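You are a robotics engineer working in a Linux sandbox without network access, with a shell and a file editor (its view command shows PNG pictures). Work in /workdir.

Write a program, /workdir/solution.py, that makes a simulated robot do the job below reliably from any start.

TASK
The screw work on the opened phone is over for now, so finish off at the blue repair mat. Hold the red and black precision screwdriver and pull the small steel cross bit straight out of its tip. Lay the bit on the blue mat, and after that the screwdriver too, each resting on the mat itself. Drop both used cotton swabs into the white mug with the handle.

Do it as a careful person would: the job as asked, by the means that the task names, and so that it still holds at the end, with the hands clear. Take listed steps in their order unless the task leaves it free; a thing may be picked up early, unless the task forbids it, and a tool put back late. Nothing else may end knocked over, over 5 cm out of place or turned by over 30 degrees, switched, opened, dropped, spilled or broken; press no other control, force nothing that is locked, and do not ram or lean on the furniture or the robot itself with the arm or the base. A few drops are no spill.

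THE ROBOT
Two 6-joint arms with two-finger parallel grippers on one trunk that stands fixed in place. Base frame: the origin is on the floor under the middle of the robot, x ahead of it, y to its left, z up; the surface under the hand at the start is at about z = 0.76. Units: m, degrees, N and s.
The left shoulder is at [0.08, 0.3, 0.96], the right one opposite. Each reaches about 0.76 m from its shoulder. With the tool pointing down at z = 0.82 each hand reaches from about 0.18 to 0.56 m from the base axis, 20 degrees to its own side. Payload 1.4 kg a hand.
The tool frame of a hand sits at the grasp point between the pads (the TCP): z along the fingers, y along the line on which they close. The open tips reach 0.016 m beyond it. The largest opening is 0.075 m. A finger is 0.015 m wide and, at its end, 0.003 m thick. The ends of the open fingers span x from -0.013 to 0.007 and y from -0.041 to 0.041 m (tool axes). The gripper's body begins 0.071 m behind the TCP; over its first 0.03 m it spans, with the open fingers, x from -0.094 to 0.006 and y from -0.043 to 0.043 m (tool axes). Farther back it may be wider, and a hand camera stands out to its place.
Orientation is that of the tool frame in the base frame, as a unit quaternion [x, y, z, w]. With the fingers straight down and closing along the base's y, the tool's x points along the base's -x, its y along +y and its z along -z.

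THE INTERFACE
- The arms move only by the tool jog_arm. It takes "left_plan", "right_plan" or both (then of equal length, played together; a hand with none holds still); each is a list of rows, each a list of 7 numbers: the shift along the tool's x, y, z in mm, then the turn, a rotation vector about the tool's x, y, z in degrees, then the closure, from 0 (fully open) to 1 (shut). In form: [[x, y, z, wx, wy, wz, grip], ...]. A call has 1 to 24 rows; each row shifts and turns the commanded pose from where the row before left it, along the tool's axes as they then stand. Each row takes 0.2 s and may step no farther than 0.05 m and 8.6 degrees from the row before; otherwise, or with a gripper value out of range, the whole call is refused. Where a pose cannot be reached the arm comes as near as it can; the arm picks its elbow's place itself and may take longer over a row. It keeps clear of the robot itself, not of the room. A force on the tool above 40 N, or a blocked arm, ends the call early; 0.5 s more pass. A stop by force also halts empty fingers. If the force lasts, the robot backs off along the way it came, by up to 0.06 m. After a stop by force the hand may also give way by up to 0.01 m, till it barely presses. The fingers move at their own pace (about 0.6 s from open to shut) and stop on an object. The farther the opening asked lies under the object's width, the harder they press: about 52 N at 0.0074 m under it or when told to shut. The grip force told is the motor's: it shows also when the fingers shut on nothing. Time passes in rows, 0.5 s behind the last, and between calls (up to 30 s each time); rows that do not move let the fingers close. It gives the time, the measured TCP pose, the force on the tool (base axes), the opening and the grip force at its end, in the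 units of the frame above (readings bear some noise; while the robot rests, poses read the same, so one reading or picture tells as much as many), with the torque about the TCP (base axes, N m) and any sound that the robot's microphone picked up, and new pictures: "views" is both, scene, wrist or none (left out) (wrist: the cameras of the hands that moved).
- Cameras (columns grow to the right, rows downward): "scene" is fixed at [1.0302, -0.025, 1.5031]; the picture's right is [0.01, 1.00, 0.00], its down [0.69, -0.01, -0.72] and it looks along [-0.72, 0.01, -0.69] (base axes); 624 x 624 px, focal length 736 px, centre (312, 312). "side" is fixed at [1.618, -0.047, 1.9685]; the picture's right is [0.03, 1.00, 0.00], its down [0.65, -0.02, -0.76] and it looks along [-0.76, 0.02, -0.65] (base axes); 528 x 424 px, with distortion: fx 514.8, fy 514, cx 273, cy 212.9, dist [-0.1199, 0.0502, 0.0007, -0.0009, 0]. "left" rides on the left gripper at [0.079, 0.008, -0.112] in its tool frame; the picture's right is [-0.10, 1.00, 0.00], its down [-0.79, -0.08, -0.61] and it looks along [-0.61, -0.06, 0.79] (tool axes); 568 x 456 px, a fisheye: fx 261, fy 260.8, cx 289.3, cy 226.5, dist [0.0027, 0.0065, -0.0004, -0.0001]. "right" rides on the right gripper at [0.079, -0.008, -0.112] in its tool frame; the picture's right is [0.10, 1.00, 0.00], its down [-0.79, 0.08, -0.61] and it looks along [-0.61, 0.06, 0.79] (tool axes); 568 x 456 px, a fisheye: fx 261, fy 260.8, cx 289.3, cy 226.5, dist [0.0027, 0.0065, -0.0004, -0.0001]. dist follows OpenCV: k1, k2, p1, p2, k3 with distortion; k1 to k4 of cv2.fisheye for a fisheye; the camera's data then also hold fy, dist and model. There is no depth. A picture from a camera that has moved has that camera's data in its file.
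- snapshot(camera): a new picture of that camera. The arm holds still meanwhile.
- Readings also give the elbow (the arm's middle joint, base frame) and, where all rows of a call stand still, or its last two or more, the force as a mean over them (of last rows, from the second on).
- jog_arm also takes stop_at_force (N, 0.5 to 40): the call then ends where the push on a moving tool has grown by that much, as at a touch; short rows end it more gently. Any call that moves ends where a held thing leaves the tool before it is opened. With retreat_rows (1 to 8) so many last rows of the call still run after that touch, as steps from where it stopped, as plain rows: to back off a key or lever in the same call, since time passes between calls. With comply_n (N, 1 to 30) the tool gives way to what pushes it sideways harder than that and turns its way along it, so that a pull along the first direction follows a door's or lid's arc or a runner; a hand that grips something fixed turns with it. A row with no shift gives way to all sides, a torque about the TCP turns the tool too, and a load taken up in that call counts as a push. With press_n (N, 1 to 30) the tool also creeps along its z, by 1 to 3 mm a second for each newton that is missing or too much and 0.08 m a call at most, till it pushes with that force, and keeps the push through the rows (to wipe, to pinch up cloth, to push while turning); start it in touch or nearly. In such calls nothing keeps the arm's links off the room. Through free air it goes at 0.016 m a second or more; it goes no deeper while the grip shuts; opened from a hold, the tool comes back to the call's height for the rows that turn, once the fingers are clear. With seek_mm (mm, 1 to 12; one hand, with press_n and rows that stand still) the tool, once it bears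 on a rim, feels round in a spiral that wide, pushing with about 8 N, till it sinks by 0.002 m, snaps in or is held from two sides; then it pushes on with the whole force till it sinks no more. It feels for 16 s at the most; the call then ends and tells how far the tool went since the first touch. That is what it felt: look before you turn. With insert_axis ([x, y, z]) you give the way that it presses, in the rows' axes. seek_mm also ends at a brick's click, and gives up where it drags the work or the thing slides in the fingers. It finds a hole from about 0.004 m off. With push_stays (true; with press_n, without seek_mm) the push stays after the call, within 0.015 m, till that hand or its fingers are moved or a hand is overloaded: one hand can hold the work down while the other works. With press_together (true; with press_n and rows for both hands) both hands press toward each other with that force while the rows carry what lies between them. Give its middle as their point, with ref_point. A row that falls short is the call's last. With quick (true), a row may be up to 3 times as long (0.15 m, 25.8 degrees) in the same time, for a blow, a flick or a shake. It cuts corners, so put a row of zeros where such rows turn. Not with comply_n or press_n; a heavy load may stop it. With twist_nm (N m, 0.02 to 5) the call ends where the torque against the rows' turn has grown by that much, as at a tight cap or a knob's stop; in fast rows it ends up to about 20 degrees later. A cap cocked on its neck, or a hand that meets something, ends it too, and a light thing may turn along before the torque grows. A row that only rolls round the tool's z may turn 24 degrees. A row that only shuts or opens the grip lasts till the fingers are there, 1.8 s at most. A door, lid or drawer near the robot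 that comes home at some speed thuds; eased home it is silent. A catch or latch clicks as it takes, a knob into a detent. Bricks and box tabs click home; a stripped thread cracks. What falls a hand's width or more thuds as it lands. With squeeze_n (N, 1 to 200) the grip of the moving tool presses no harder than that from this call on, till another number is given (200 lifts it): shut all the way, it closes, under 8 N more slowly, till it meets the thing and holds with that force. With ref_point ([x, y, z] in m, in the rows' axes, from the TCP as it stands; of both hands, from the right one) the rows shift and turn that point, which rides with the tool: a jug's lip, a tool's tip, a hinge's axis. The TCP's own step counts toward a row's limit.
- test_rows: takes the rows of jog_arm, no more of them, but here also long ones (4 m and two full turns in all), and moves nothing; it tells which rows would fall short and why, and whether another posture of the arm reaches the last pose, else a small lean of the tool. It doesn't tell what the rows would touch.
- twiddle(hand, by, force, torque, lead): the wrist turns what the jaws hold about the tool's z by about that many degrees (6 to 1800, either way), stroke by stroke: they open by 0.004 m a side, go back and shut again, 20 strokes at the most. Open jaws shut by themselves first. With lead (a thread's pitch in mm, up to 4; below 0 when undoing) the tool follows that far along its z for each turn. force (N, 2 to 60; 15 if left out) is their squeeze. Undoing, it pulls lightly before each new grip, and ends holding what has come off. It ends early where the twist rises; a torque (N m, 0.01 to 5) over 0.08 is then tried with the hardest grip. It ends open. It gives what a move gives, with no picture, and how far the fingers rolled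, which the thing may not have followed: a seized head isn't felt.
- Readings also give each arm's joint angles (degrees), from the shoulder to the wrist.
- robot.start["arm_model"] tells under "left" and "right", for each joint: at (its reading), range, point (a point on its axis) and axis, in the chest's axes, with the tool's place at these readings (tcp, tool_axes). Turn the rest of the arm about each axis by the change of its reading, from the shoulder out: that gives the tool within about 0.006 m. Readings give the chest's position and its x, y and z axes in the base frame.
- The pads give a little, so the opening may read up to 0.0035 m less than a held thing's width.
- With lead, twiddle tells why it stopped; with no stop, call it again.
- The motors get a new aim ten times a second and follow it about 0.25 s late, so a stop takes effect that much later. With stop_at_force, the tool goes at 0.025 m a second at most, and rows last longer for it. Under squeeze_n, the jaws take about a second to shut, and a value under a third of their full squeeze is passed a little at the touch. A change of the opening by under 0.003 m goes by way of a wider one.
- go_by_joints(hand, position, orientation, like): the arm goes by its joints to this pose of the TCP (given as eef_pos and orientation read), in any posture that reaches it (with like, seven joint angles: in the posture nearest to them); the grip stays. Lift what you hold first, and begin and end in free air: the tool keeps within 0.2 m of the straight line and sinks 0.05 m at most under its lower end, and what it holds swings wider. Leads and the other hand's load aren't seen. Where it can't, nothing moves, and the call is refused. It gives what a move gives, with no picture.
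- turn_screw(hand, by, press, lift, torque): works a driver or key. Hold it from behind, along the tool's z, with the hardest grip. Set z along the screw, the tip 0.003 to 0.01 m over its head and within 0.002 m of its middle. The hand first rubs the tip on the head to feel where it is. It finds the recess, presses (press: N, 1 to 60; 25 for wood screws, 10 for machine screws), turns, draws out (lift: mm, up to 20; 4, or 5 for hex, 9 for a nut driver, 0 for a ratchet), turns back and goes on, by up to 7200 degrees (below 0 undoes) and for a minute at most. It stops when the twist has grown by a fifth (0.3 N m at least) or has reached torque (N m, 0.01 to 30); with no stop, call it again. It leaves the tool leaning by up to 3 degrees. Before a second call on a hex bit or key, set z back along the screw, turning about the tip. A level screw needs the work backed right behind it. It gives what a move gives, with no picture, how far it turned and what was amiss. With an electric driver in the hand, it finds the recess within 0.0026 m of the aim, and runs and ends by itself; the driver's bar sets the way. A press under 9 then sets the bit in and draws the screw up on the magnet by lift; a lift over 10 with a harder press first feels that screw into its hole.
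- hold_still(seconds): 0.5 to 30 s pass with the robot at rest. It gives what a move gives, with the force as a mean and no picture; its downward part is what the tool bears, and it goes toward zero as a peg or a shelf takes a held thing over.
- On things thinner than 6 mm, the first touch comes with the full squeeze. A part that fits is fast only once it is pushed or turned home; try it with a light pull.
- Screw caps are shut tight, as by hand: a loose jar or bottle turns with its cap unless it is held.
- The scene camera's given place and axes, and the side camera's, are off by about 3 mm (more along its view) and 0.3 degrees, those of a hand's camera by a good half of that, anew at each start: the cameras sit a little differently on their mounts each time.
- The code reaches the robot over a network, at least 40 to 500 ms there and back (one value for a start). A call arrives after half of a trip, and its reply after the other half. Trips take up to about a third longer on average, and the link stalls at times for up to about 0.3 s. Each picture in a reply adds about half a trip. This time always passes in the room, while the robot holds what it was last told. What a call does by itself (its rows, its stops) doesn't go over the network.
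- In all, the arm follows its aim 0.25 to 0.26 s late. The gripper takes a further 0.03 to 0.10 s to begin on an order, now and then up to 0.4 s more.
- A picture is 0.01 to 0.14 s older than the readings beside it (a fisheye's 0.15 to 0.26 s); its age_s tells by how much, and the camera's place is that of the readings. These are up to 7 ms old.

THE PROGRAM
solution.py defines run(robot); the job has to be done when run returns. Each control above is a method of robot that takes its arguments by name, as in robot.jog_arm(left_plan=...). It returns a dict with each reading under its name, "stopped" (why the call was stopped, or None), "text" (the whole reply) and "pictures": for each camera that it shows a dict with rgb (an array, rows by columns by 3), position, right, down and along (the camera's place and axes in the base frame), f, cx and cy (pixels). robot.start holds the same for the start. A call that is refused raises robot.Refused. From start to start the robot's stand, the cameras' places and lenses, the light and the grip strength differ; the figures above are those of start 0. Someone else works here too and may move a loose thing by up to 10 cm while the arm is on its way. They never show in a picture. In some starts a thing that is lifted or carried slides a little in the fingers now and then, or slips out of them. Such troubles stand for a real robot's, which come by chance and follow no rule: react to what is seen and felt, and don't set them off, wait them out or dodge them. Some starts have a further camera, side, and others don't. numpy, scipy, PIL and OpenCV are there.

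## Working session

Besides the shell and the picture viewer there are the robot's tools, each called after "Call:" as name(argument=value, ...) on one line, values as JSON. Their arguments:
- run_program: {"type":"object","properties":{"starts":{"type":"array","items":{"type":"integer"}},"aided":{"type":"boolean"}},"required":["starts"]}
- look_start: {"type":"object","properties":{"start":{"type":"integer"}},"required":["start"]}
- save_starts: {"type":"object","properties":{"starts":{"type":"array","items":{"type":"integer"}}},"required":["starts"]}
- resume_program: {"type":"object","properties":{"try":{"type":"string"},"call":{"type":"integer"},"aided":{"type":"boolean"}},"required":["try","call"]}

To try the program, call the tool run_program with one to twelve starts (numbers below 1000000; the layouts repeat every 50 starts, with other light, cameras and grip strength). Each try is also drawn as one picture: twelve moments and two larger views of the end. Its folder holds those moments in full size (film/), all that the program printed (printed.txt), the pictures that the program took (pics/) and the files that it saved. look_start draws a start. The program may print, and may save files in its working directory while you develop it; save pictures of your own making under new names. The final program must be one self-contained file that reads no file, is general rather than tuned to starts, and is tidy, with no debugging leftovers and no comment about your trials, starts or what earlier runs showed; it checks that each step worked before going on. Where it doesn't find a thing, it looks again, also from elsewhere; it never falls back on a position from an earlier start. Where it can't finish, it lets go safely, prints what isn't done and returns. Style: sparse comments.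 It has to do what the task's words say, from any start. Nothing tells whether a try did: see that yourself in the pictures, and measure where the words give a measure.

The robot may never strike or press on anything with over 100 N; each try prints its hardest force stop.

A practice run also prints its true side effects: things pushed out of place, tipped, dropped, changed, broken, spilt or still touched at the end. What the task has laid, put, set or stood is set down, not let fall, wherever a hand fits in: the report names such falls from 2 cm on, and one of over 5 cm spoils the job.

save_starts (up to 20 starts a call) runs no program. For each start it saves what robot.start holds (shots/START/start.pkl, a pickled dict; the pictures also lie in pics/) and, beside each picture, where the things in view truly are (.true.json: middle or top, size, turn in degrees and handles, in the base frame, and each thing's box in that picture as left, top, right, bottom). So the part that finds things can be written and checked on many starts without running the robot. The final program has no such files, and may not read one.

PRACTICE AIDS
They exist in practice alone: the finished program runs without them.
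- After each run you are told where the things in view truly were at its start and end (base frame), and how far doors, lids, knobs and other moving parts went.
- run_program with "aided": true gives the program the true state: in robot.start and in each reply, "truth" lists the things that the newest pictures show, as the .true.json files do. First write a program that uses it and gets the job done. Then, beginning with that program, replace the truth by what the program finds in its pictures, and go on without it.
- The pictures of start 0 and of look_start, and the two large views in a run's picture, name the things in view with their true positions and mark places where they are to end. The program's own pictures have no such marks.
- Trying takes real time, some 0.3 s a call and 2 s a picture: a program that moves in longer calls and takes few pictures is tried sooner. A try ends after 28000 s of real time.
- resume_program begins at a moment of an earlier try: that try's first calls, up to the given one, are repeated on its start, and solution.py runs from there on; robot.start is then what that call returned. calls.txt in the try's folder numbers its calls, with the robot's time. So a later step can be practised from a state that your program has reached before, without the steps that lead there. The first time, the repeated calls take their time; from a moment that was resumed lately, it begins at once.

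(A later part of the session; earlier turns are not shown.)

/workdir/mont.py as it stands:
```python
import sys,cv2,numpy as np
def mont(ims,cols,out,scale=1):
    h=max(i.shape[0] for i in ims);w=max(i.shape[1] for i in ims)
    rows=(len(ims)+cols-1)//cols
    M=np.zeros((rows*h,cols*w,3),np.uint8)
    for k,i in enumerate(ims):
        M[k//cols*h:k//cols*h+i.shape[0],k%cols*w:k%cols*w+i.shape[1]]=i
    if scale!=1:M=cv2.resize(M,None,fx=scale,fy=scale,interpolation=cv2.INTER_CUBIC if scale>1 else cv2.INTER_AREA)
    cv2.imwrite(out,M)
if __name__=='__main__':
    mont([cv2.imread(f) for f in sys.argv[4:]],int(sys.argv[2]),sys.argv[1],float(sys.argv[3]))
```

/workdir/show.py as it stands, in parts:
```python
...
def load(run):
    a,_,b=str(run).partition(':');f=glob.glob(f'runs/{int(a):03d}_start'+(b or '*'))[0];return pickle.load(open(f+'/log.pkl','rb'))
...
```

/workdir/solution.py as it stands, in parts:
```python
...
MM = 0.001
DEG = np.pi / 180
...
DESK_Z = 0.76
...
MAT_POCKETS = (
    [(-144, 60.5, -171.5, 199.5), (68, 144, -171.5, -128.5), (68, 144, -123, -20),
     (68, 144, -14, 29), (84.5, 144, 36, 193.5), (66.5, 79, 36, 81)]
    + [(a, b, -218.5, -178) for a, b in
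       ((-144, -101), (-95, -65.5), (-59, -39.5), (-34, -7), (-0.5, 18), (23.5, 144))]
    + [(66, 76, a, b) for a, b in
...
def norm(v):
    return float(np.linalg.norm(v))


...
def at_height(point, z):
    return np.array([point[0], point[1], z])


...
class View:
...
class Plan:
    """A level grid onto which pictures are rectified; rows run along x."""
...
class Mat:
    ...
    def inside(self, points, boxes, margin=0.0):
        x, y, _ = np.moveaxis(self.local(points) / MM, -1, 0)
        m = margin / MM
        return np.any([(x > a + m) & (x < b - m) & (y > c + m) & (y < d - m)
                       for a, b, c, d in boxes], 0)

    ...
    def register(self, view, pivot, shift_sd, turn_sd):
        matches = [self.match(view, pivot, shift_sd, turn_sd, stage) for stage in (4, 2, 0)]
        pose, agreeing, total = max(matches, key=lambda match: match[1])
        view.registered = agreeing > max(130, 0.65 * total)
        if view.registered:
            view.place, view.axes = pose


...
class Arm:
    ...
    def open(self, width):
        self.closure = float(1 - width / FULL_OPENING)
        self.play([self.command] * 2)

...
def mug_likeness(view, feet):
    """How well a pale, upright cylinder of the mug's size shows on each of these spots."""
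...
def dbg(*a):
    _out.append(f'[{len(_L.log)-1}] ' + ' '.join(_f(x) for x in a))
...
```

Call:
run_program(starts=[120,101,122,123,124], aided=true)

```text
start 120: the program ran to its end; ended at 194 s after 112 calls; force stops 0; side effects: none; picture: runs/027_start120/film.png
truly, at the start (base frame, m): precision screwdriver middle [0.277, -0.216, 0.772], turned 10.0 degrees; silicone repair mat middle [0.418, 0.028, 0.763], turned -90.0 degrees; used cotton swab middle [0.459, 0.037, 0.765], turned -69.0 degrees; mug middle [0.658, 0.004, 0.808], turned -90.0 degrees; used cotton swab middle [0.42, 0.099, 0.765], turned 147.0 degrees; plastic spacer frame middle [0.395, 0.338, 0.857], turned -100.0 degrees; foam pad case lid middle [0.378, 0.345, 0.851], turned to -0.0 degrees (shut 0.0, open 170.0); pry pick case lid middle [0.382, 0.361, 0.873], turned to -0.0 degrees (shut 0.0, open 170.0); pry pick case middle [0.382, 0.361, 0.862], turned -109.0 degrees; pry pick middle [0.36, 0.348, 0.855], turned -80.0 degrees; black foam pad middle [0.378, 0.345, 0.837], turned -109.0 degrees; foam pad case middle [0.378, 0.345, 0.84], turned -109.0 degrees; pry pick middle [0.412, 0.389, 0.855], turned -10.0 degrees; pry pick middle [0.365, 0.387, 0.855], turned 60.0 degrees; multimeter box lid middle [0.348, 0.389, 0.83], turned to -0.0 degrees (shut 0.0, open 150.0); black extension lead middle [0.451, -0.278, 0.765]
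truly, at the end (base frame, m): precision screwdriver middle [0.395, -0.12, 0.771], turned 89.0 degrees; silicone repair mat middle [0.418, 0.028, 0.763], turned -90.0 degrees; used cotton swab middle [0.459, 0.037, 0.765], turned -69.0 degrees; mug middle [0.658, 0.004, 0.808], turned -90.0 degrees; used cotton swab middle [0.42, 0.099, 0.765], turned 147.0 degrees; pry pick case lid middle [0.382, 0.361, 0.873], turned to -0.0 degrees (shut 0.0, open 170.0); plastic spacer frame middle [0.395, 0.338, 0.857], turned -100.0 degrees; foam pad case lid middle [0.378, 0.345, 0.851], turned to -0.0 degrees (shut 0.0, open 170.0); pry pick case middle [0.382, 0.361, 0.862], turned -109.0 degrees; pry pick middle [0.36, 0.348, 0.855], turned -80.0 degrees; black foam pad middle [0.378, 0.345, 0.837], turned -109.0 degrees; pry pick middle [0.412, 0.389, 0.855], turned -10.0 degrees; foam pad case middle [0.378, 0.345, 0.84], turned -109.0 degrees; pry pick middle [0.365, 0.387, 0.855], turned 60.0 degrees; multimeter box lid middle [0.348, 0.389, 0.83], turned to -0.0 degrees (shut 0.0, open 150.0); solder paste box middle [0.487, 0.351, 0.815], turned -81.0 degrees
truly, parts that move: foam pad case lid turns from 0 (shut) to 170 (open) degrees: -0 at the start, -0 to -0 on the way, -0 at the end; pry pick case lid turns from 0 (shut) to 170 (open) degrees: -0 at the start, -0 to -0 on the way, -0 at the end; multimeter box lid turns from 0 (shut) to 150 (open) degrees: -0 at the start, -0 to -0 on the way, -0 at the end; tweezer leaf turns from 3 (shut) to 0 (open) degrees: 3.2 at the start, 3.2 to 3.2 on the way, 3.2 at the end; screwdriver swivel cap turns from 0 (shut) to 360 (open) degrees: 0 at the start, -3.6 to 1.3 on the way, 1 at the end; battery plug turns from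 0 (shut) to 80 (open) degrees: -0 at the start, -0 to -0 on the way, -0 at the end
The job is done.

start 101: the program ran to its end; ended at 247 s after 199 calls; force stops 0; side effects: used swab is still touched; picture: runs/027_start101/film.png
truly, at the start (base frame, m): precision screwdriver middle [0.327, -0.166, 0.772], turned 10.0 degrees; silicone repair mat middle [0.468, 0.078, 0.763], turned -90.0 degrees; used cotton swab middle [0.509, 0.087, 0.765], turned -69.0 degrees; mug middle [0.708, 0.054, 0.808], turned -90.0 degrees; used cotton swab middle [0.47, 0.149, 0.765], turned 147.0 degrees; pry pick middle [0.41, 0.398, 0.855], turned -80.0 degrees; plastic spacer frame middle [0.445, 0.388, 0.857], turned -100.0 degrees; foam pad case lid middle [0.428, 0.395, 0.851], turned to -0.0 degrees (shut 0.0, open 170.0); black foam pad middle [0.428, 0.395, 0.837], turned -109.0 degrees; foam pad case middle [0.428, 0.395, 0.84], turned -109.0 degrees; pry pick case lid middle [0.432, 0.411, 0.873], turned to -0.0 degrees (shut 0.0, open 170.0); pry pick case middle [0.432, 0.411, 0.862], turned -109.0 degrees; thin black cable middle [0.373, -0.25, 0.763]; cracker middle [0.471, -0.365, 0.789], turned -133.0 degrees; cracker middle [0.47, -0.362, 0.784], turned -129.0 degrees; pry pick middle [0.415, 0.437, 0.855], turned 60.0 degrees
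truly, at the end (base frame, m): precision screwdriver middle [0.446, -0.067, 0.771], turned 88.0 degrees; silicone repair mat middle [0.468, 0.078, 0.763], turned -90.0 degrees; used cotton swab middle [0.531, -0.052, 0.767], turned 78.0 degrees; mug middle [0.708, 0.054, 0.808], turned -90.0 degrees; used cotton swab middle [0.445, -0.133, 0.926], turned 119.0 degrees; cross bit middle [0.388, -0.067, 0.77], turned 88.0 degrees; screwdriver swivel cap middle [0.513, -0.068, 0.772], turned to -0.1 degrees (shut 0.0, open 360.0); tweezer leaf middle [0.39, -0.039, 0.767], turned to 3.2 degrees (shut 3.0, open 0.0); black extension lead middle [0.501, -0.228, 0.765]; bent tweezers middle [0.395, -0.031, 0.763], turned 41.0 degrees; thin black cable middle [0.373, -0.25, 0.763]; cracker middle [0.471, -0.365, 0.789], turned -133.0 degrees; wrapper scrap middle [0.489, -0.35, 0.791], turned -131.0 degrees; cracker middle [0.47, -0.362, 0.784], turned -129.0 degrees; cracker middle [0.47, -0.36, 0.78], turned -131.0 degrees; plate middle [0.447, -0.368, 0.774], turned -90.0 degrees
truly, parts that move: foam pad case lid turns from 0 (shut) to 170 (open) degrees: -0 at the start, -0 to -0 on the way, -0 at the end; pry pick case lid turns from 0 (shut) to 170 (open) degrees: -0 at the start, -0 to -0 on the way, -0 at the end; multimeter box lid turns from 0 (shut) to 150 (open) degrees: -0 at the start, -0 to -0 on the way, -0 at the end; tweezer leaf turns from 3 (shut) to 0 (open) degrees: 3.2 at the start, 3.2 to 3.2 on the way, 3.2 at the end; screwdriver swivel cap turns from 0 (shut) to 360 (open) degrees: 0 at the start, -3.7 to 0 on the way, -0.1 at the end
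pull_bit: the right hand has no clear way there
pull_bit: the right hand has no clear way there
pull_bit: the right hand has no clear way there
pull_bit: the right hand has no clear way there
pull_bit: the right hand has no clear way there
pull_bit: the right hand has no clear way there
pull_bit: the right hand has no clear way there
pull_bit: the right hand has no clear way there
lay_screwdriver: the right hand has no clear way there
lay_screwdriver: the right hand has no clear way there
lay_screwdriver: the right hand has no clear way there
lay_screwdriver: the right hand has no clear way there
lay_screwdriver: the right hand has no clear way there
lay_screwdriver: the right hand has no clear way there
drop_swabs: stopped in row 9 (left hand): the held thing left the tool; the commanded pose is now the measured one
drop_swabs: row 1 steps farther than a row can; nothing moved
drop_swabs: row 1 steps farther than a row can; nothing moved
drop_swabs: row 1 steps farther than a row can; nothing moved
drop_swabs: row 1 steps farther than a row can; nothing moved
drop_swabs: row 1 steps farther than a row can; nothing moved
drop_swabs: row 1 steps farther than a row can; nothing moved
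drop_swabs: row 1 steps farther than a row can; nothing moved
drop_swabs: row 1 steps farther than a row can; nothing moved
drop_swabs: row 1 steps farther than a row can; nothing moved
let_go: row 1 steps farther than a row can; nothing moved
let_go: row 1 steps farther than a row can; nothing moved
let_go: row 1 steps farther than a row can; nothing moved
Not done: pull the bit, lay the bit, lay the screwdriver, drop both swabs

start 122: the program ran to its end; ended at 232 s after 126 calls; force stops 0; side effects: none; picture: runs/027_start122/film.png
truly, at the start (base frame, m): precision screwdriver middle [0.227, -0.216, 0.772], turned 10.0 degrees; silicone repair mat middle [0.368, 0.028, 0.763], turned -90.0 degrees; used cotton swab middle [0.409, 0.037, 0.765], turned -69.0 degrees; mug middle [0.608, 0.004, 0.808], turned -90.0 degrees; used cotton swab middle [0.37, 0.099, 0.765], turned 147.0 degrees; plastic spacer frame middle [0.345, 0.338, 0.857], turned -100.0 degrees; foam pad case lid middle [0.328, 0.345, 0.851], turned to -0.0 degrees (shut 0.0, open 170.0); pry pick case lid middle [0.332, 0.361, 0.873], turned to -0.0 degrees (shut 0.0, open 170.0); pry pick case middle [0.332, 0.361, 0.862], turned -109.0 degrees; solder paste box middle [0.437, 0.351, 0.815], turned -81.0 degrees; black foam pad middle [0.328, 0.345, 0.837], turned -109.0 degrees; foam pad case middle [0.328, 0.345, 0.84], turned -109.0 degrees; pry pick middle [0.362, 0.389, 0.855], turned -10.0 degrees; pry pick middle [0.31, 0.348, 0.855], turned -80.0 degrees; pry pick middle [0.315, 0.387, 0.855], turned 60.0 degrees; black extension lead middle [0.401, -0.278, 0.765]
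truly, at the end (base frame, m): precision screwdriver middle [0.394, -0.073, 0.771], turned -28.0 degrees; silicone repair mat middle [0.368, 0.028, 0.763], turned -90.0 degrees; used cotton swab middle [0.409, 0.037, 0.765], turned -69.0 degrees; mug middle [0.608, 0.004, 0.808], turned -90.0 degrees; used cotton swab middle [0.37, 0.099, 0.765], turned 147.0 degrees; plastic spacer frame middle [0.345, 0.338, 0.857], turned -100.0 degrees; pry pick case lid middle [0.332, 0.361, 0.873], turned to -0.0 degrees (shut 0.0, open 170.0); pry pick case middle [0.332, 0.361, 0.862], turned -109.0 degrees; foam pad case lid middle [0.328, 0.345, 0.851], turned to -0.0 degrees (shut 0.0, open 170.0); pry pick middle [0.31, 0.348, 0.855], turned -80.0 degrees; black foam pad middle [0.328, 0.345, 0.837], turned -109.0 degrees; foam pad case middle [0.328, 0.345, 0.84], turned -109.0 degrees; pry pick middle [0.315, 0.387, 0.855], turned 60.0 degrees; solder paste box middle [0.437, 0.351, 0.815], turned -81.0 degrees; tool case lid middle [0.455, 0.39, 0.801], turned to -0.0 degrees (shut 0.0, open 110.0); multimeter box lid middle [0.298, 0.389, 0.83], turned to -0.0 degrees (shut 0.0, open 150.0)
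truly, parts that move: foam pad case lid turns from 0 (shut) to 170 (open) degrees: -0 at the start, -0 to -0 on the way, -0 at the end; pry pick case lid turns from 0 (shut) to 170 (open) degrees: -0 at the start, -0 to -0 on the way, -0 at the end; tool case lid turns from 0 (shut) to 110 (open) degrees: -0 at the start, -0 to -0 on the way, -0 at the end; tweezer leaf turns from 3 (shut) to 0 (open) degrees: 3.2 at the start, 3.2 to 3.2 on the way, 3.2 at the end; screwdriver swivel cap turns from 0 (shut) to 360 (open) degrees: 0 at the start, -57.3 to 0 on the way, -46.1 at the end; multimeter box lid turns from 0 (shut) to 150 (open) degrees: -0 at the start, -0 to -0 on the way, -0 at the end; battery plug turns from 0 (shut) to 80 (open) degrees: -0 at the start, -0 to -0 on the way, -0 at the end
lay_bit: stopped in row 13 (right hand): the held thing left the tool; the commanded pose is now the measured one
The job is done.

start 123: the program ran to its end; ended at 242 s after 123 calls; force stops 0; side effects: none; picture: runs/027_start123/film.png
truly, at the start (base frame, m): precision screwdriver middle [0.227, -0.166, 0.772], turned 10.0 degrees; silicone repair mat middle [0.368, 0.078, 0.763], turned -90.0 degrees; used cotton swab middle [0.409, 0.087, 0.765], turned -69.0 degrees; mug middle [0.608, 0.054, 0.808], turned -90.0 degrees; used cotton swab middle [0.37, 0.149, 0.765], turned 147.0 degrees; wrapper scrap middle [0.389, -0.35, 0.791], turned -131.0 degrees; plastic spacer frame middle [0.345, 0.388, 0.857], turned -100.0 degrees; cracker middle [0.371, -0.365, 0.789], turned -133.0 degrees; cracker middle [0.37, -0.362, 0.784], turned -129.0 degrees; cracker middle [0.37, -0.36, 0.78], turned -131.0 degrees; foam pad case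 lid middle [0.328, 0.395, 0.851], turned to -0.0 degrees (shut 0.0, open 170.0); cracker middle [0.369, -0.357, 0.775], turned -134.0 degrees; scouring pad middle [0.449, 0.295, 0.77]; black foam pad middle [0.328, 0.395, 0.837], turned -109.0 degrees; foam pad case middle [0.328, 0.395, 0.84], turned -109.0 degrees; cracker middle [0.369, -0.355, 0.771], turned -131.0 degrees
truly, at the end (base frame, m): precision screwdriver middle [0.333, -0.075, 0.771], turned 94.0 degrees; silicone repair mat middle [0.368, 0.078, 0.763], turned -90.0 degrees; used cotton swab middle [0.409, 0.087, 0.765], turned -69.0 degrees; mug middle [0.608, 0.054, 0.808], turned -90.0 degrees; used cotton swab middle [0.37, 0.149, 0.765], turned 147.0 degrees; plastic spacer frame middle [0.345, 0.388, 0.857], turned -100.0 degrees; pry pick case lid middle [0.332, 0.411, 0.873], turned to -0.0 degrees (shut 0.0, open 170.0); foam pad case lid middle [0.328, 0.395, 0.851], turned to -0.0 degrees (shut 0.0, open 170.0); pry pick case middle [0.332, 0.411, 0.862], turned -109.0 degrees; black foam pad middle [0.328, 0.395, 0.837], turned -109.0 degrees; foam pad case middle [0.328, 0.395, 0.84], turned -109.0 degrees; pry pick middle [0.362, 0.439, 0.855], turned -10.0 degrees; solder paste box middle [0.437, 0.401, 0.815], turned -81.0 degrees; wrapper scrap middle [0.389, -0.35, 0.791], turned -131.0 degrees; cracker middle [0.371, -0.365, 0.789], turned -133.0 degrees; cracker middle [0.37, -0.362, 0.784], turned -129.0 degrees
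truly, parts that move: foam pad case lid turns from 0 (shut) to 170 (open) degrees: -0 at the start, -0 to -0 on the way, -0 at the end; pry pick case lid turns from 0 (shut) to 170 (open) degrees: -0 at the start, -0 to -0 on the way, -0 at the end; tweezer leaf turns from 3 (shut) to 0 (open) degrees: 3.2 at the start, 3.2 to 3.2 on the way, 3.2 at the end; screwdriver swivel cap turns from 0 (shut) to 360 (open) degrees: 0 at the start, -19.9 to 0.4 on the way, -12.3 at the end; multimeter box lid turns from 0 (shut) to 150 (open) degrees: -0 at the start, -0 to -0 on the way, -0 at the end
The job is done.

start 124: the program ran to its end; ended at 272 s after 140 calls; force stops 0; side effects: none; picture: runs/027_start124/film.png
truly, at the start (base frame, m): precision screwdriver middle [0.277, -0.166, 0.772], turned 10.0 degrees; silicone repair mat middle [0.418, 0.078, 0.763], turned -90.0 degrees; used cotton swab middle [0.459, 0.087, 0.765], turned -69.0 degrees; mug middle [0.658, 0.054, 0.808], turned -90.0 degrees; used cotton swab middle [0.42, 0.149, 0.765], turned 147.0 degrees; wrapper scrap middle [0.439, -0.35, 0.791], turned -131.0 degrees; pry pick middle [0.36, 0.398, 0.855], turned -80.0 degrees; cracker middle [0.421, -0.365, 0.789], turned -133.0 degrees; cracker middle [0.42, -0.362, 0.784], turned -129.0 degrees; cracker middle [0.42, -0.36, 0.78], turned -131.0 degrees; cracker middle [0.419, -0.357, 0.775], turned -134.0 degrees; foam pad case lid middle [0.378, 0.395, 0.851], turned to -0.0 degrees (shut 0.0, open 170.0); cracker middle [0.419, -0.355, 0.771], turned -131.0 degrees; plastic spacer frame middle [0.395, 0.388, 0.857], turned -100.0 degrees; cracker middle [0.418, -0.352, 0.766], turned -131.0 degrees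; plate middle [0.397, -0.368, 0.774], turned -90.0 degrees
truly, at the end (base frame, m): precision screwdriver middle [0.4, -0.068, 0.771], turned 99.0 degrees; silicone repair mat middle [0.418, 0.078, 0.763], turned -90.0 degrees; used cotton swab middle [0.459, 0.087, 0.765], turned -69.0 degrees; mug middle [0.658, 0.054, 0.808], turned -90.0 degrees; used cotton swab middle [0.42, 0.149, 0.765], turned 147.0 degrees; pry pick middle [0.36, 0.398, 0.855], turned -80.0 degrees; pry pick case lid middle [0.382, 0.411, 0.873], turned to -0.0 degrees (shut 0.0, open 170.0); plastic spacer frame middle [0.395, 0.388, 0.857], turned -100.0 degrees; foam pad case lid middle [0.378, 0.395, 0.851], turned to -0.0 degrees (shut 0.0, open 170.0); pry pick case middle [0.382, 0.411, 0.862], turned -109.0 degrees; black foam pad middle [0.378, 0.395, 0.837], turned -109.0 degrees; foam pad case middle [0.378, 0.395, 0.84], turned -109.0 degrees; pry pick middle [0.365, 0.437, 0.855], turned 60.0 degrees; wrapper scrap middle [0.439, -0.35, 0.791], turned -131.0 degrees; cracker middle [0.421, -0.365, 0.789], turned -133.0 degrees; cracker middle [0.42, -0.362, 0.784], turned -129.0 degrees
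truly, parts that move: foam pad case lid turns from 0 (shut) to 170 (open) degrees: -0 at the start, -0 to -0 on the way, -0 at the end; pry pick case lid turns from 0 (shut) to 170 (open) degrees: -0 at the start, -0 to -0 on the way, -0 at the end; tweezer leaf turns from 3 (shut) to 0 (open) degrees: 3.2 at the start, 3.2 to 3.2 on the way, 3.2 at the end; screwdriver swivel cap turns from 0 (shut) to 360 (open) degrees: 0 at the start, -18.3 to 7.7 on the way, 6.1 at the end; multimeter box lid turns from 0 (shut) to 150 (open) degrees: -0 at the start, -0 to -0 on the way, -0 at the end; battery plug turns from 0 (shut) to 80 (open) degrees: -0 at the start, -0 to -0 on the way, -0 at the end
The job is done.
```

```bash
cd /workdir && grep -E "SHUT|SCEN|FIND_SWAB|MUG|SURVEY|NOTE" runs/027_start101/dbg.txt | cut -c1-100; tail -32 runs/027_start101/dbg.txt | head -22 | cut -c1-140; python3 show.py 27:101 0,5,7,10 4 0.7
```

```text
[11] SURVEY [0.4745, 0.077, 0.766] 360 mug (235.0 -8.0 95.0)
[23] SHUT right 0.0152 37.1
[33] SCENARIO 1
[48] SURVEY [0.4745, 0.077, 0.766] 0 mug (-22.0 -210.0 95.0)
[129] FIND_SWAB Rod((41.2 7.5 5.0) h-69 s0 L75)
[144] SHUT left 0.0031 25.3
[148] MUG (51.0 -256.0 95.0) 0.08628
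[149] NOTE heard: thud
[149] NOTE stopped in row 9 (left hand): the held thing left the tool; the commanded pose is now the
[157] FIND_SWAB Rod((14.5 62.4 5.0) h-34 s0 L51)
[165] SHUT left 0.0035 22.9
[171] MUG (-53.0 -367.0 95.0) 0.1521
[172] NOTE left hand out of reach, approached as far as the arm can: row 10 (row 10: the arm would m
[162] look left ok jump (0.3 0.4 1.2) 0.3 mount (-0.0 -1.5 -0.2) 7
[162] TRACK_THIN Rod((14.4 62.3 5.0) h-34 s0 L53)
[163] move left (28.4 52.9 22.6) err (-2.2 0.8 -0.7) F9 q [ 23  55  67  49  89 -13] t 211.9
[163] settle left (-2.3 0.5 -0.6) -> (-2.3 0.5 -0.6) 0
[164] move left (28.4 52.9 13.6) err (-3.9 1.7 4.9) F6 q [ 23  55  68  48  89 -13] t 213.9
[165] SHUT left 0.0035 22.9
[165] TAKE Rod((14.4 62.3 5.0) h-34 s0 L53) held Rod((15.5 0.0 12.5) h180 s5 L53)
[166] move left (15.4 60.8 50.0) err (-3.1 1.2 1.2) F3 q [ 20  27 117  -2  81 -14] t 219
[167] move left (37.9 45.8 50.0) err (-4.2 2.4 -2.7) F3 q [ 20  32 109   1  81 -14] t 221.2
[168] move left (37.9 45.8 80.0) err (-1.0 1.3 1.5) F4 q [ 20  28 105   8  81 -14] t 223.4
[168] TAKE_SWAB left
[169] move left (36.8 47.0 190.0) err (-2.0 0.5 -0.4) F4 q [ 17  16 101  19  70 -23] t 225.6
[170] look left ok jump (-0.7 -1.7 1.1) 0.3 mount (-0.0 -1.5 -0.2) 7
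[171] MUG (-53.0 -367.0 95.0) 0.1521
[172] NOTE left hand out of reach, approached as far as the arm can: row 10 (row 10: the arm would meet the other arm; short by 0.015 m and 
[172] move left (-57.2 -360.1 192.0) err (51.3 178.0 -8.4) F16 q [ 47  26 104 -20  92  -6] t 228.5
[172] FAIL move row 1 steps farther than a row can; nothing moved
[173] FAIL move row 1 steps farther than a row can; nothing moved
[174] FAIL move row 1 steps farther than a row can; nothing moved
[175] FAIL move row 1 steps farther than a row can; nothing moved
[176] FAIL move row 1 steps farther than a row can; nothing moved
[177] FAIL move row 1 steps farther than a row can; nothing moved
```

View /workdir/tmp/a.png

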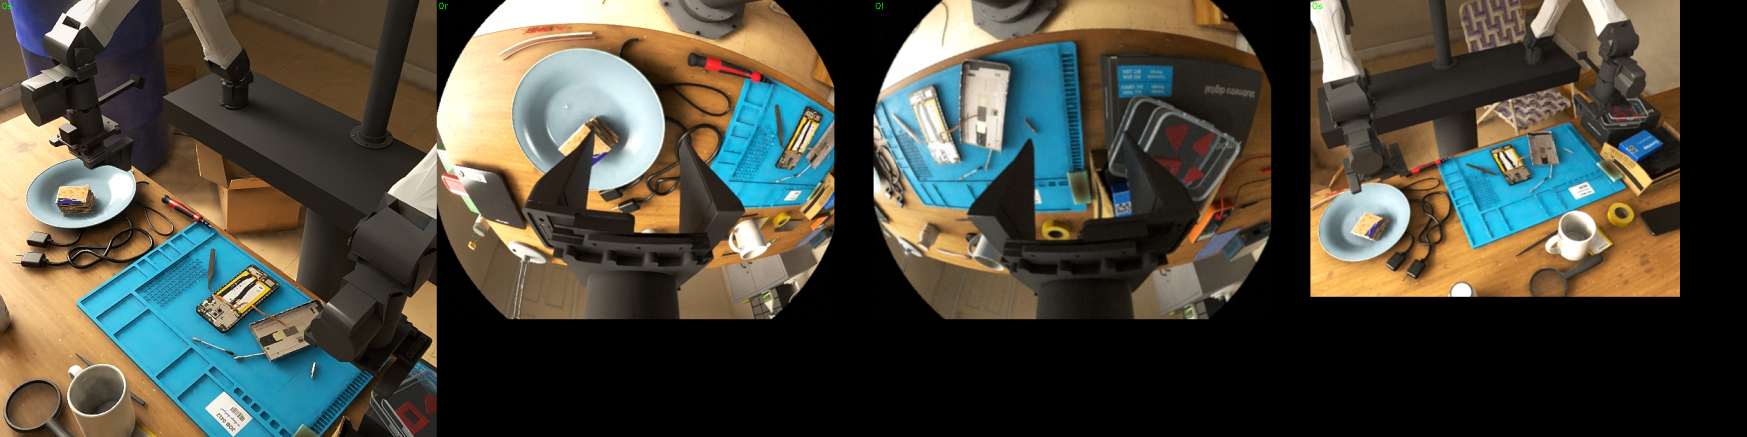

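```bash
cd /workdir && cat > tmp/mugset.py <<'E'
import sys;sys.path[:0]=['.']
from show import *
import re,os
def build():
    D={}
    for d in sorted(glob.glob('runs/02[2347]_*')+glob.glob('runs/01[015]_*')):
        run='%d:%s'%(int(d[5:8]),d.split('start')[1])
        txt=open(d+'/dbg.txt').read()
        log,kept=load(run);K={c:o for c,n,o in kept if n=='view'}
        m=re.search(r'\[(\d+)\] SURVEY \[(.*?)\] (\S+)',txt);mat=Mat(np.array(eval(m[2])),float(m[3])*DEG);n=int(m[1])
        V=[]
        for c,nm,o in kept[:2]:
            v=View(log[0][2]['pictures'][o[0]]);v.place,v.axes=o[1:3];V.append(('0'+o[0],v))
        mug=[int(x) for x in re.findall(r'\[(\d+)\] MUG',txt)][:1]
        fin=[int(x) for x in re.findall(r'\[(\d+)\] move left \(120.0 60.0',txt)][-1:]
        for i in list(range(1,n+1))+[j-k for j in mug for k in (1,2)]+[j+1 for j in fin]:
            for c,p in log[i][2].get('pictures',{}).items():
                v=View(p)
                if c in('scene','side'):
                    if i>n: continue
                    mat.register(v,mat.middle,.015,.02)
                else: v.place,v.axes=K[i][1:3]
                V.append((c if i<=n else 'fin' if i-1 in fin else 'aloft',v))
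        for _,v in V: v.rgb=v.rgb.round().astype(np.uint8)
        D[run]=(mat,V)
    pickle.dump(D,open('tmp/mugset.pkl','wb'))
def get():
    D=pickle.load(open('tmp/mugset.pkl','rb'))
    for run,(mat,V) in D.items():
        for _,v in V: v.rgb=v.rgb.astype(np.float32)
        yield run,mat,V
        for _,v in V: v.rgb=None
if __name__=='__main__': build()
E
python3 tmp/mugset.py; cat > tmp/v8.py <<'E'
import sys;sys.path[:0]=['.','tmp']
from mugset import *
import solution as S
for run,mat,V in get():
    feet=Plan(at_height(mat.middle+[.25,0,0],DESK_Z),(.3,.3),7*MM).points.reshape(-1,3);feet=feet[~mat.inside(feet,MAT_POCKETS[:1])]
    d=np.linalg.norm((feet-mat.middle-[.238,-.006,0])[:,:2],axis=1)
    sc={k+str(i):S.mug_likeness(v,feet) for i,(k,v) in enumerate(V)}
    tot=sum(s**1.5 for k,s in sc.items() if k[:2] not in('si','fi','al'))
    print('%-7s'%run,' '.join('%s %2d/%2d'%(k[:2],100*s[d<.015].max(),100*s[d>.06].max()) for k,s in sc.items()),'| %.2f/%.2f'%(tot[d<.015].max(),tot[d>.06].max()))
E
time python3 tmp/v8.py
```

```text
10:12   0l 58/37 0r 70/36 sc 91/41 si 91/41 le 77/38 le  1/40 ri  2/28 al 72/51 | 2.04/0.39
10:13   0l 45/31 0r 77/46 sc 91/40 si 76/29 le 26/32 le  0/43 ri  0/28 al 61/32 | 1.72/0.42
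10:14   0l 30/60 0r 85/50 sc 83/31 si 71/45 le 16/42 le  1/62 ri  5/24 al 72/51 | 1.61/0.95
10:5    0l 65/59 0r 83/53 sc 81/53 si 50/51 le 81/54 le  1/66 ri  8/49 al 71/54 | 2.38/1.03
10:6    0l 38/51 0r 82/56 sc 91/41 si 55/39 le  8/43 le  0/57 ri  3/25 al 76/52 | 1.68/0.85
10:7    0l 43/40 0r 86/48 sc 94/43 si 84/36 le 71/46 le  1/47 ri  0/30 al 68/53 | 2.33/0.55
10:8    0l 35/49 0r 89/53 sc 81/36 si 71/42 le 22/37 le  1/53 ri 21/33 al 69/56 | 1.52/0.57
10:9    0l 30/57 0r 82/57 sc 82/43 si 79/43 le 16/38 le  0/67 ri  6/29 al 70/53 | 1.60/0.99
11:13   0l 45/31 0r 77/46 sc 91/40 si 76/29 le 24/33 le  1/44 ri  0/29 al 62/34 | 1.72/0.40
11:15   0l 71/58 0r 81/50 sc 84/49 si 61/40 le 62/48 le  3/64 ri  6/32 al 79/55 | 2.19/1.03
11:7    0l 43/40 0r 86/48 sc 94/43 si 84/36 le 70/46 le  1/49 ri  0/29 al 63/52 | 2.32/0.55
11:9    0l 30/57 0r 82/57 sc 82/43 si 79/43 le 16/40 le  0/66 ri  6/29 al 79/52 | 1.60/0.98
15:27   0l 33/49 0r 87/55 sc 88/17 si 31/27 le 13/51 le  0/64 ri 15/28 al 64/57 fi 55/52 | 1.45/0.83
15:33   0l 43/41 0r 80/36 sc 84/39 si 78/45 le 77/41 le  3/52 ri  1/28 al 61/42 fi 64/45 | 2.12/0.55
15:40   0l 20/53 0r 83/56 sc 73/24 si 78/45 le 15/46 le  1/60 ri  8/35 al 66/54 fi 74/55 | 1.40/0.85
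15:41   0l 54/54 0r 81/47 sc 83/20 si 71/33 le 16/39 le  0/60 ri  2/25 al 66/48 fi 67/48 | 1.70/0.95
15:42   0l 54/48 0r 76/47 sc 93/33 si 68/35 le 15/32 le  0/47 ri  0/25 al 67/34 fi 64/47 | 1.72/0.51
15:43   0l  7/45 0r 82/55 sc 86/39 si 78/47 le 14/34 le  0/48 ri  1/31 al 66/39 fi 72/58 | 1.51/0.61
15:44   0l 13/60 0r 89/56 sc 63/37 si 80/41 le 17/52 le  0/62 ri  8/29 al 71/59 fi 76/56 | 1.38/1.11
15:45   0l  9/47 0r 88/56 sc 96/36 si 60/43 le 18/43 le  0/52 ri  6/29 al 71/41 fi 68/53 | 1.77/0.87
15:46   0l 18/33 0r 72/47 sc 90/40 si 89/59 le 14/28 le  0/33 ri  1/28 al 62/32 fi 68/45 | 1.52/0.44
15:47   0l 37/56 0r 83/56 sc 80/41 si 77/44 le 15/42 le  0/63 ri  7/27 al 65/48 fi 70/50 | 1.56/0.94
15:48   0l 45/58 0r 84/51 sc 71/40 si 77/44 le 21/44 le  0/62 ri  2/30 al 66/51 fi 74/50 | 1.42/1.01
15:49   0l 16/36 0r 83/61 sc 87/38 si 77/46 le 12/29 le  0/55 ri  4/29 al 66/34 fi 68/49 | 1.61/0.63
22:100  0l 70/60 0r 84/44 sc 90/36 si 82/36 le 56/48 le  0/59 ri  1/29 al 67/56 fi 68/49 | 2.08/1.01
22:101  0l 55/49 0r 89/56 sc 38/45 si 81/23 le  6/48 le  0/48 ri  9/31 al 71/49 fi 67/59 | 1.24/0.74
22:102  0l 56/53 0r 87/51 sc 86/27 si 76/43 le 76/50 le  2/56 ri  5/32 al 73/49 fi 67/51 | 2.31/0.56
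22:103  0l 17/34 0r 89/48 sc 96/41 si 76/40 le 19/34 le  0/36 ri  3/25 al 68/38 fi 54/47 | 1.74/0.57
22:104  0l 22/55 0r 85/57 sc 70/29 si 76/43 le 15/45 le  1/59 ri 12/32 al 66/56 fi 74/51 | 1.48/0.93
22:105  0l 51/54 0r 76/40 sc 87/45 si 88/42 le 68/52 le  5/62 ri  1/25 al 70/52 fi 69/47 | 1.86/1.03
22:106  0l 45/33 0r 82/56 sc 93/36 si 54/44 le  7/37 le  0/38 ri  1/19 al 72/39 fi 73/62 | 1.81/0.49
22:107  0l 43/49 0r 84/44 sc 87/38 si 80/30 le 69/49 le  0/58 ri  0/25 al 67/53 fi 72/49 | 2.17/0.76
23:108  0l 39/56 0r 86/55 sc 88/29 si 77/33 le 20/45 le  1/66 ri 25/41 | 1.77/0.93
23:109  0l 23/57 0r 87/57 sc 71/37 si 97/22 le 15/41 le  0/64 ri  5/28 | 1.40/0.91
23:110  0l 54/52 0r 85/41 sc 84/43 si 83/43 le 64/42 le  1/45 ri  2/31 | 1.99/0.64
23:111  0l 47/52 0r 84/43 sc 80/23 si 88/41 le 12/42 le  1/58 ri  2/29 | 1.48/0.92
23:112  0l 54/52 0r 78/38 sc 84/31 si 82/50 le 79/54 le  4/63 ri 13/34 | 2.28/0.77
23:113  0l 51/47 0r 90/49 sc 93/52 si 74/42 le 17/44 le  0/63 ri  9/35 | 1.91/0.86
24:114  0l 35/62 0r 83/63 sc 82/13 le 15/42 le  0/61 ri  5/26 al 73/43 fi 73/55 | 1.56/0.98
24:115  0l 50/43 0r 81/46 sc 96/40 le 57/44 le  1/56 ri  0/28 al 70/51 fi 65/42 | 2.05/0.69
24:116  0l 47/30 0r 70/52 sc 93/45 le 10/21 le  1/42 ri  1/30 al 63/36 fi 66/41 | 1.65/0.45
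24:117  0l 53/59 0r 81/42 sc 63/24 le 71/48 le  1/62 ri  6/25 al 76/54 fi 74/55 | 1.91/0.84
24:118  0l 38/38 0r 87/49 sc 86/44 le 17/44 le  1/64 ri 12/29 al 74/44 fi 70/45 | 1.56/0.69
24:119  0l 36/57 0r 88/51 sc 88/27 le 16/44 le  0/70 ri  8/39 al 70/50 fi 70/51 | 1.74/0.97
27:101  0l 55/49 0r 89/56 sc 38/45 si 81/23 le  6/48 le  0/47 ri  8/28 al 80/55 | 1.24/0.74
27:120  0l 39/59 0r 65/44 sc 74/31 si 79/39 le 61/53 le  3/61 ri  4/26 | 1.71/1.16
27:122  0l 55/40 0r 78/37 sc 87/25 si 82/41 le 72/42 le  1/48 ri  2/30 | 2.03/0.45
27:123  0l 37/47 0r 84/50 sc 92/52 si 85/38 le 18/52 le  1/60 ri 14/42 | 1.74/0.82
27:124  0l 53/44 0r 85/55 sc 83/40 si 85/30 le 15/32 le  0/54 ri  0/24 | 1.77/0.67
real	0m28.211s
user	0m28.477s
sys	0m0.567s
```

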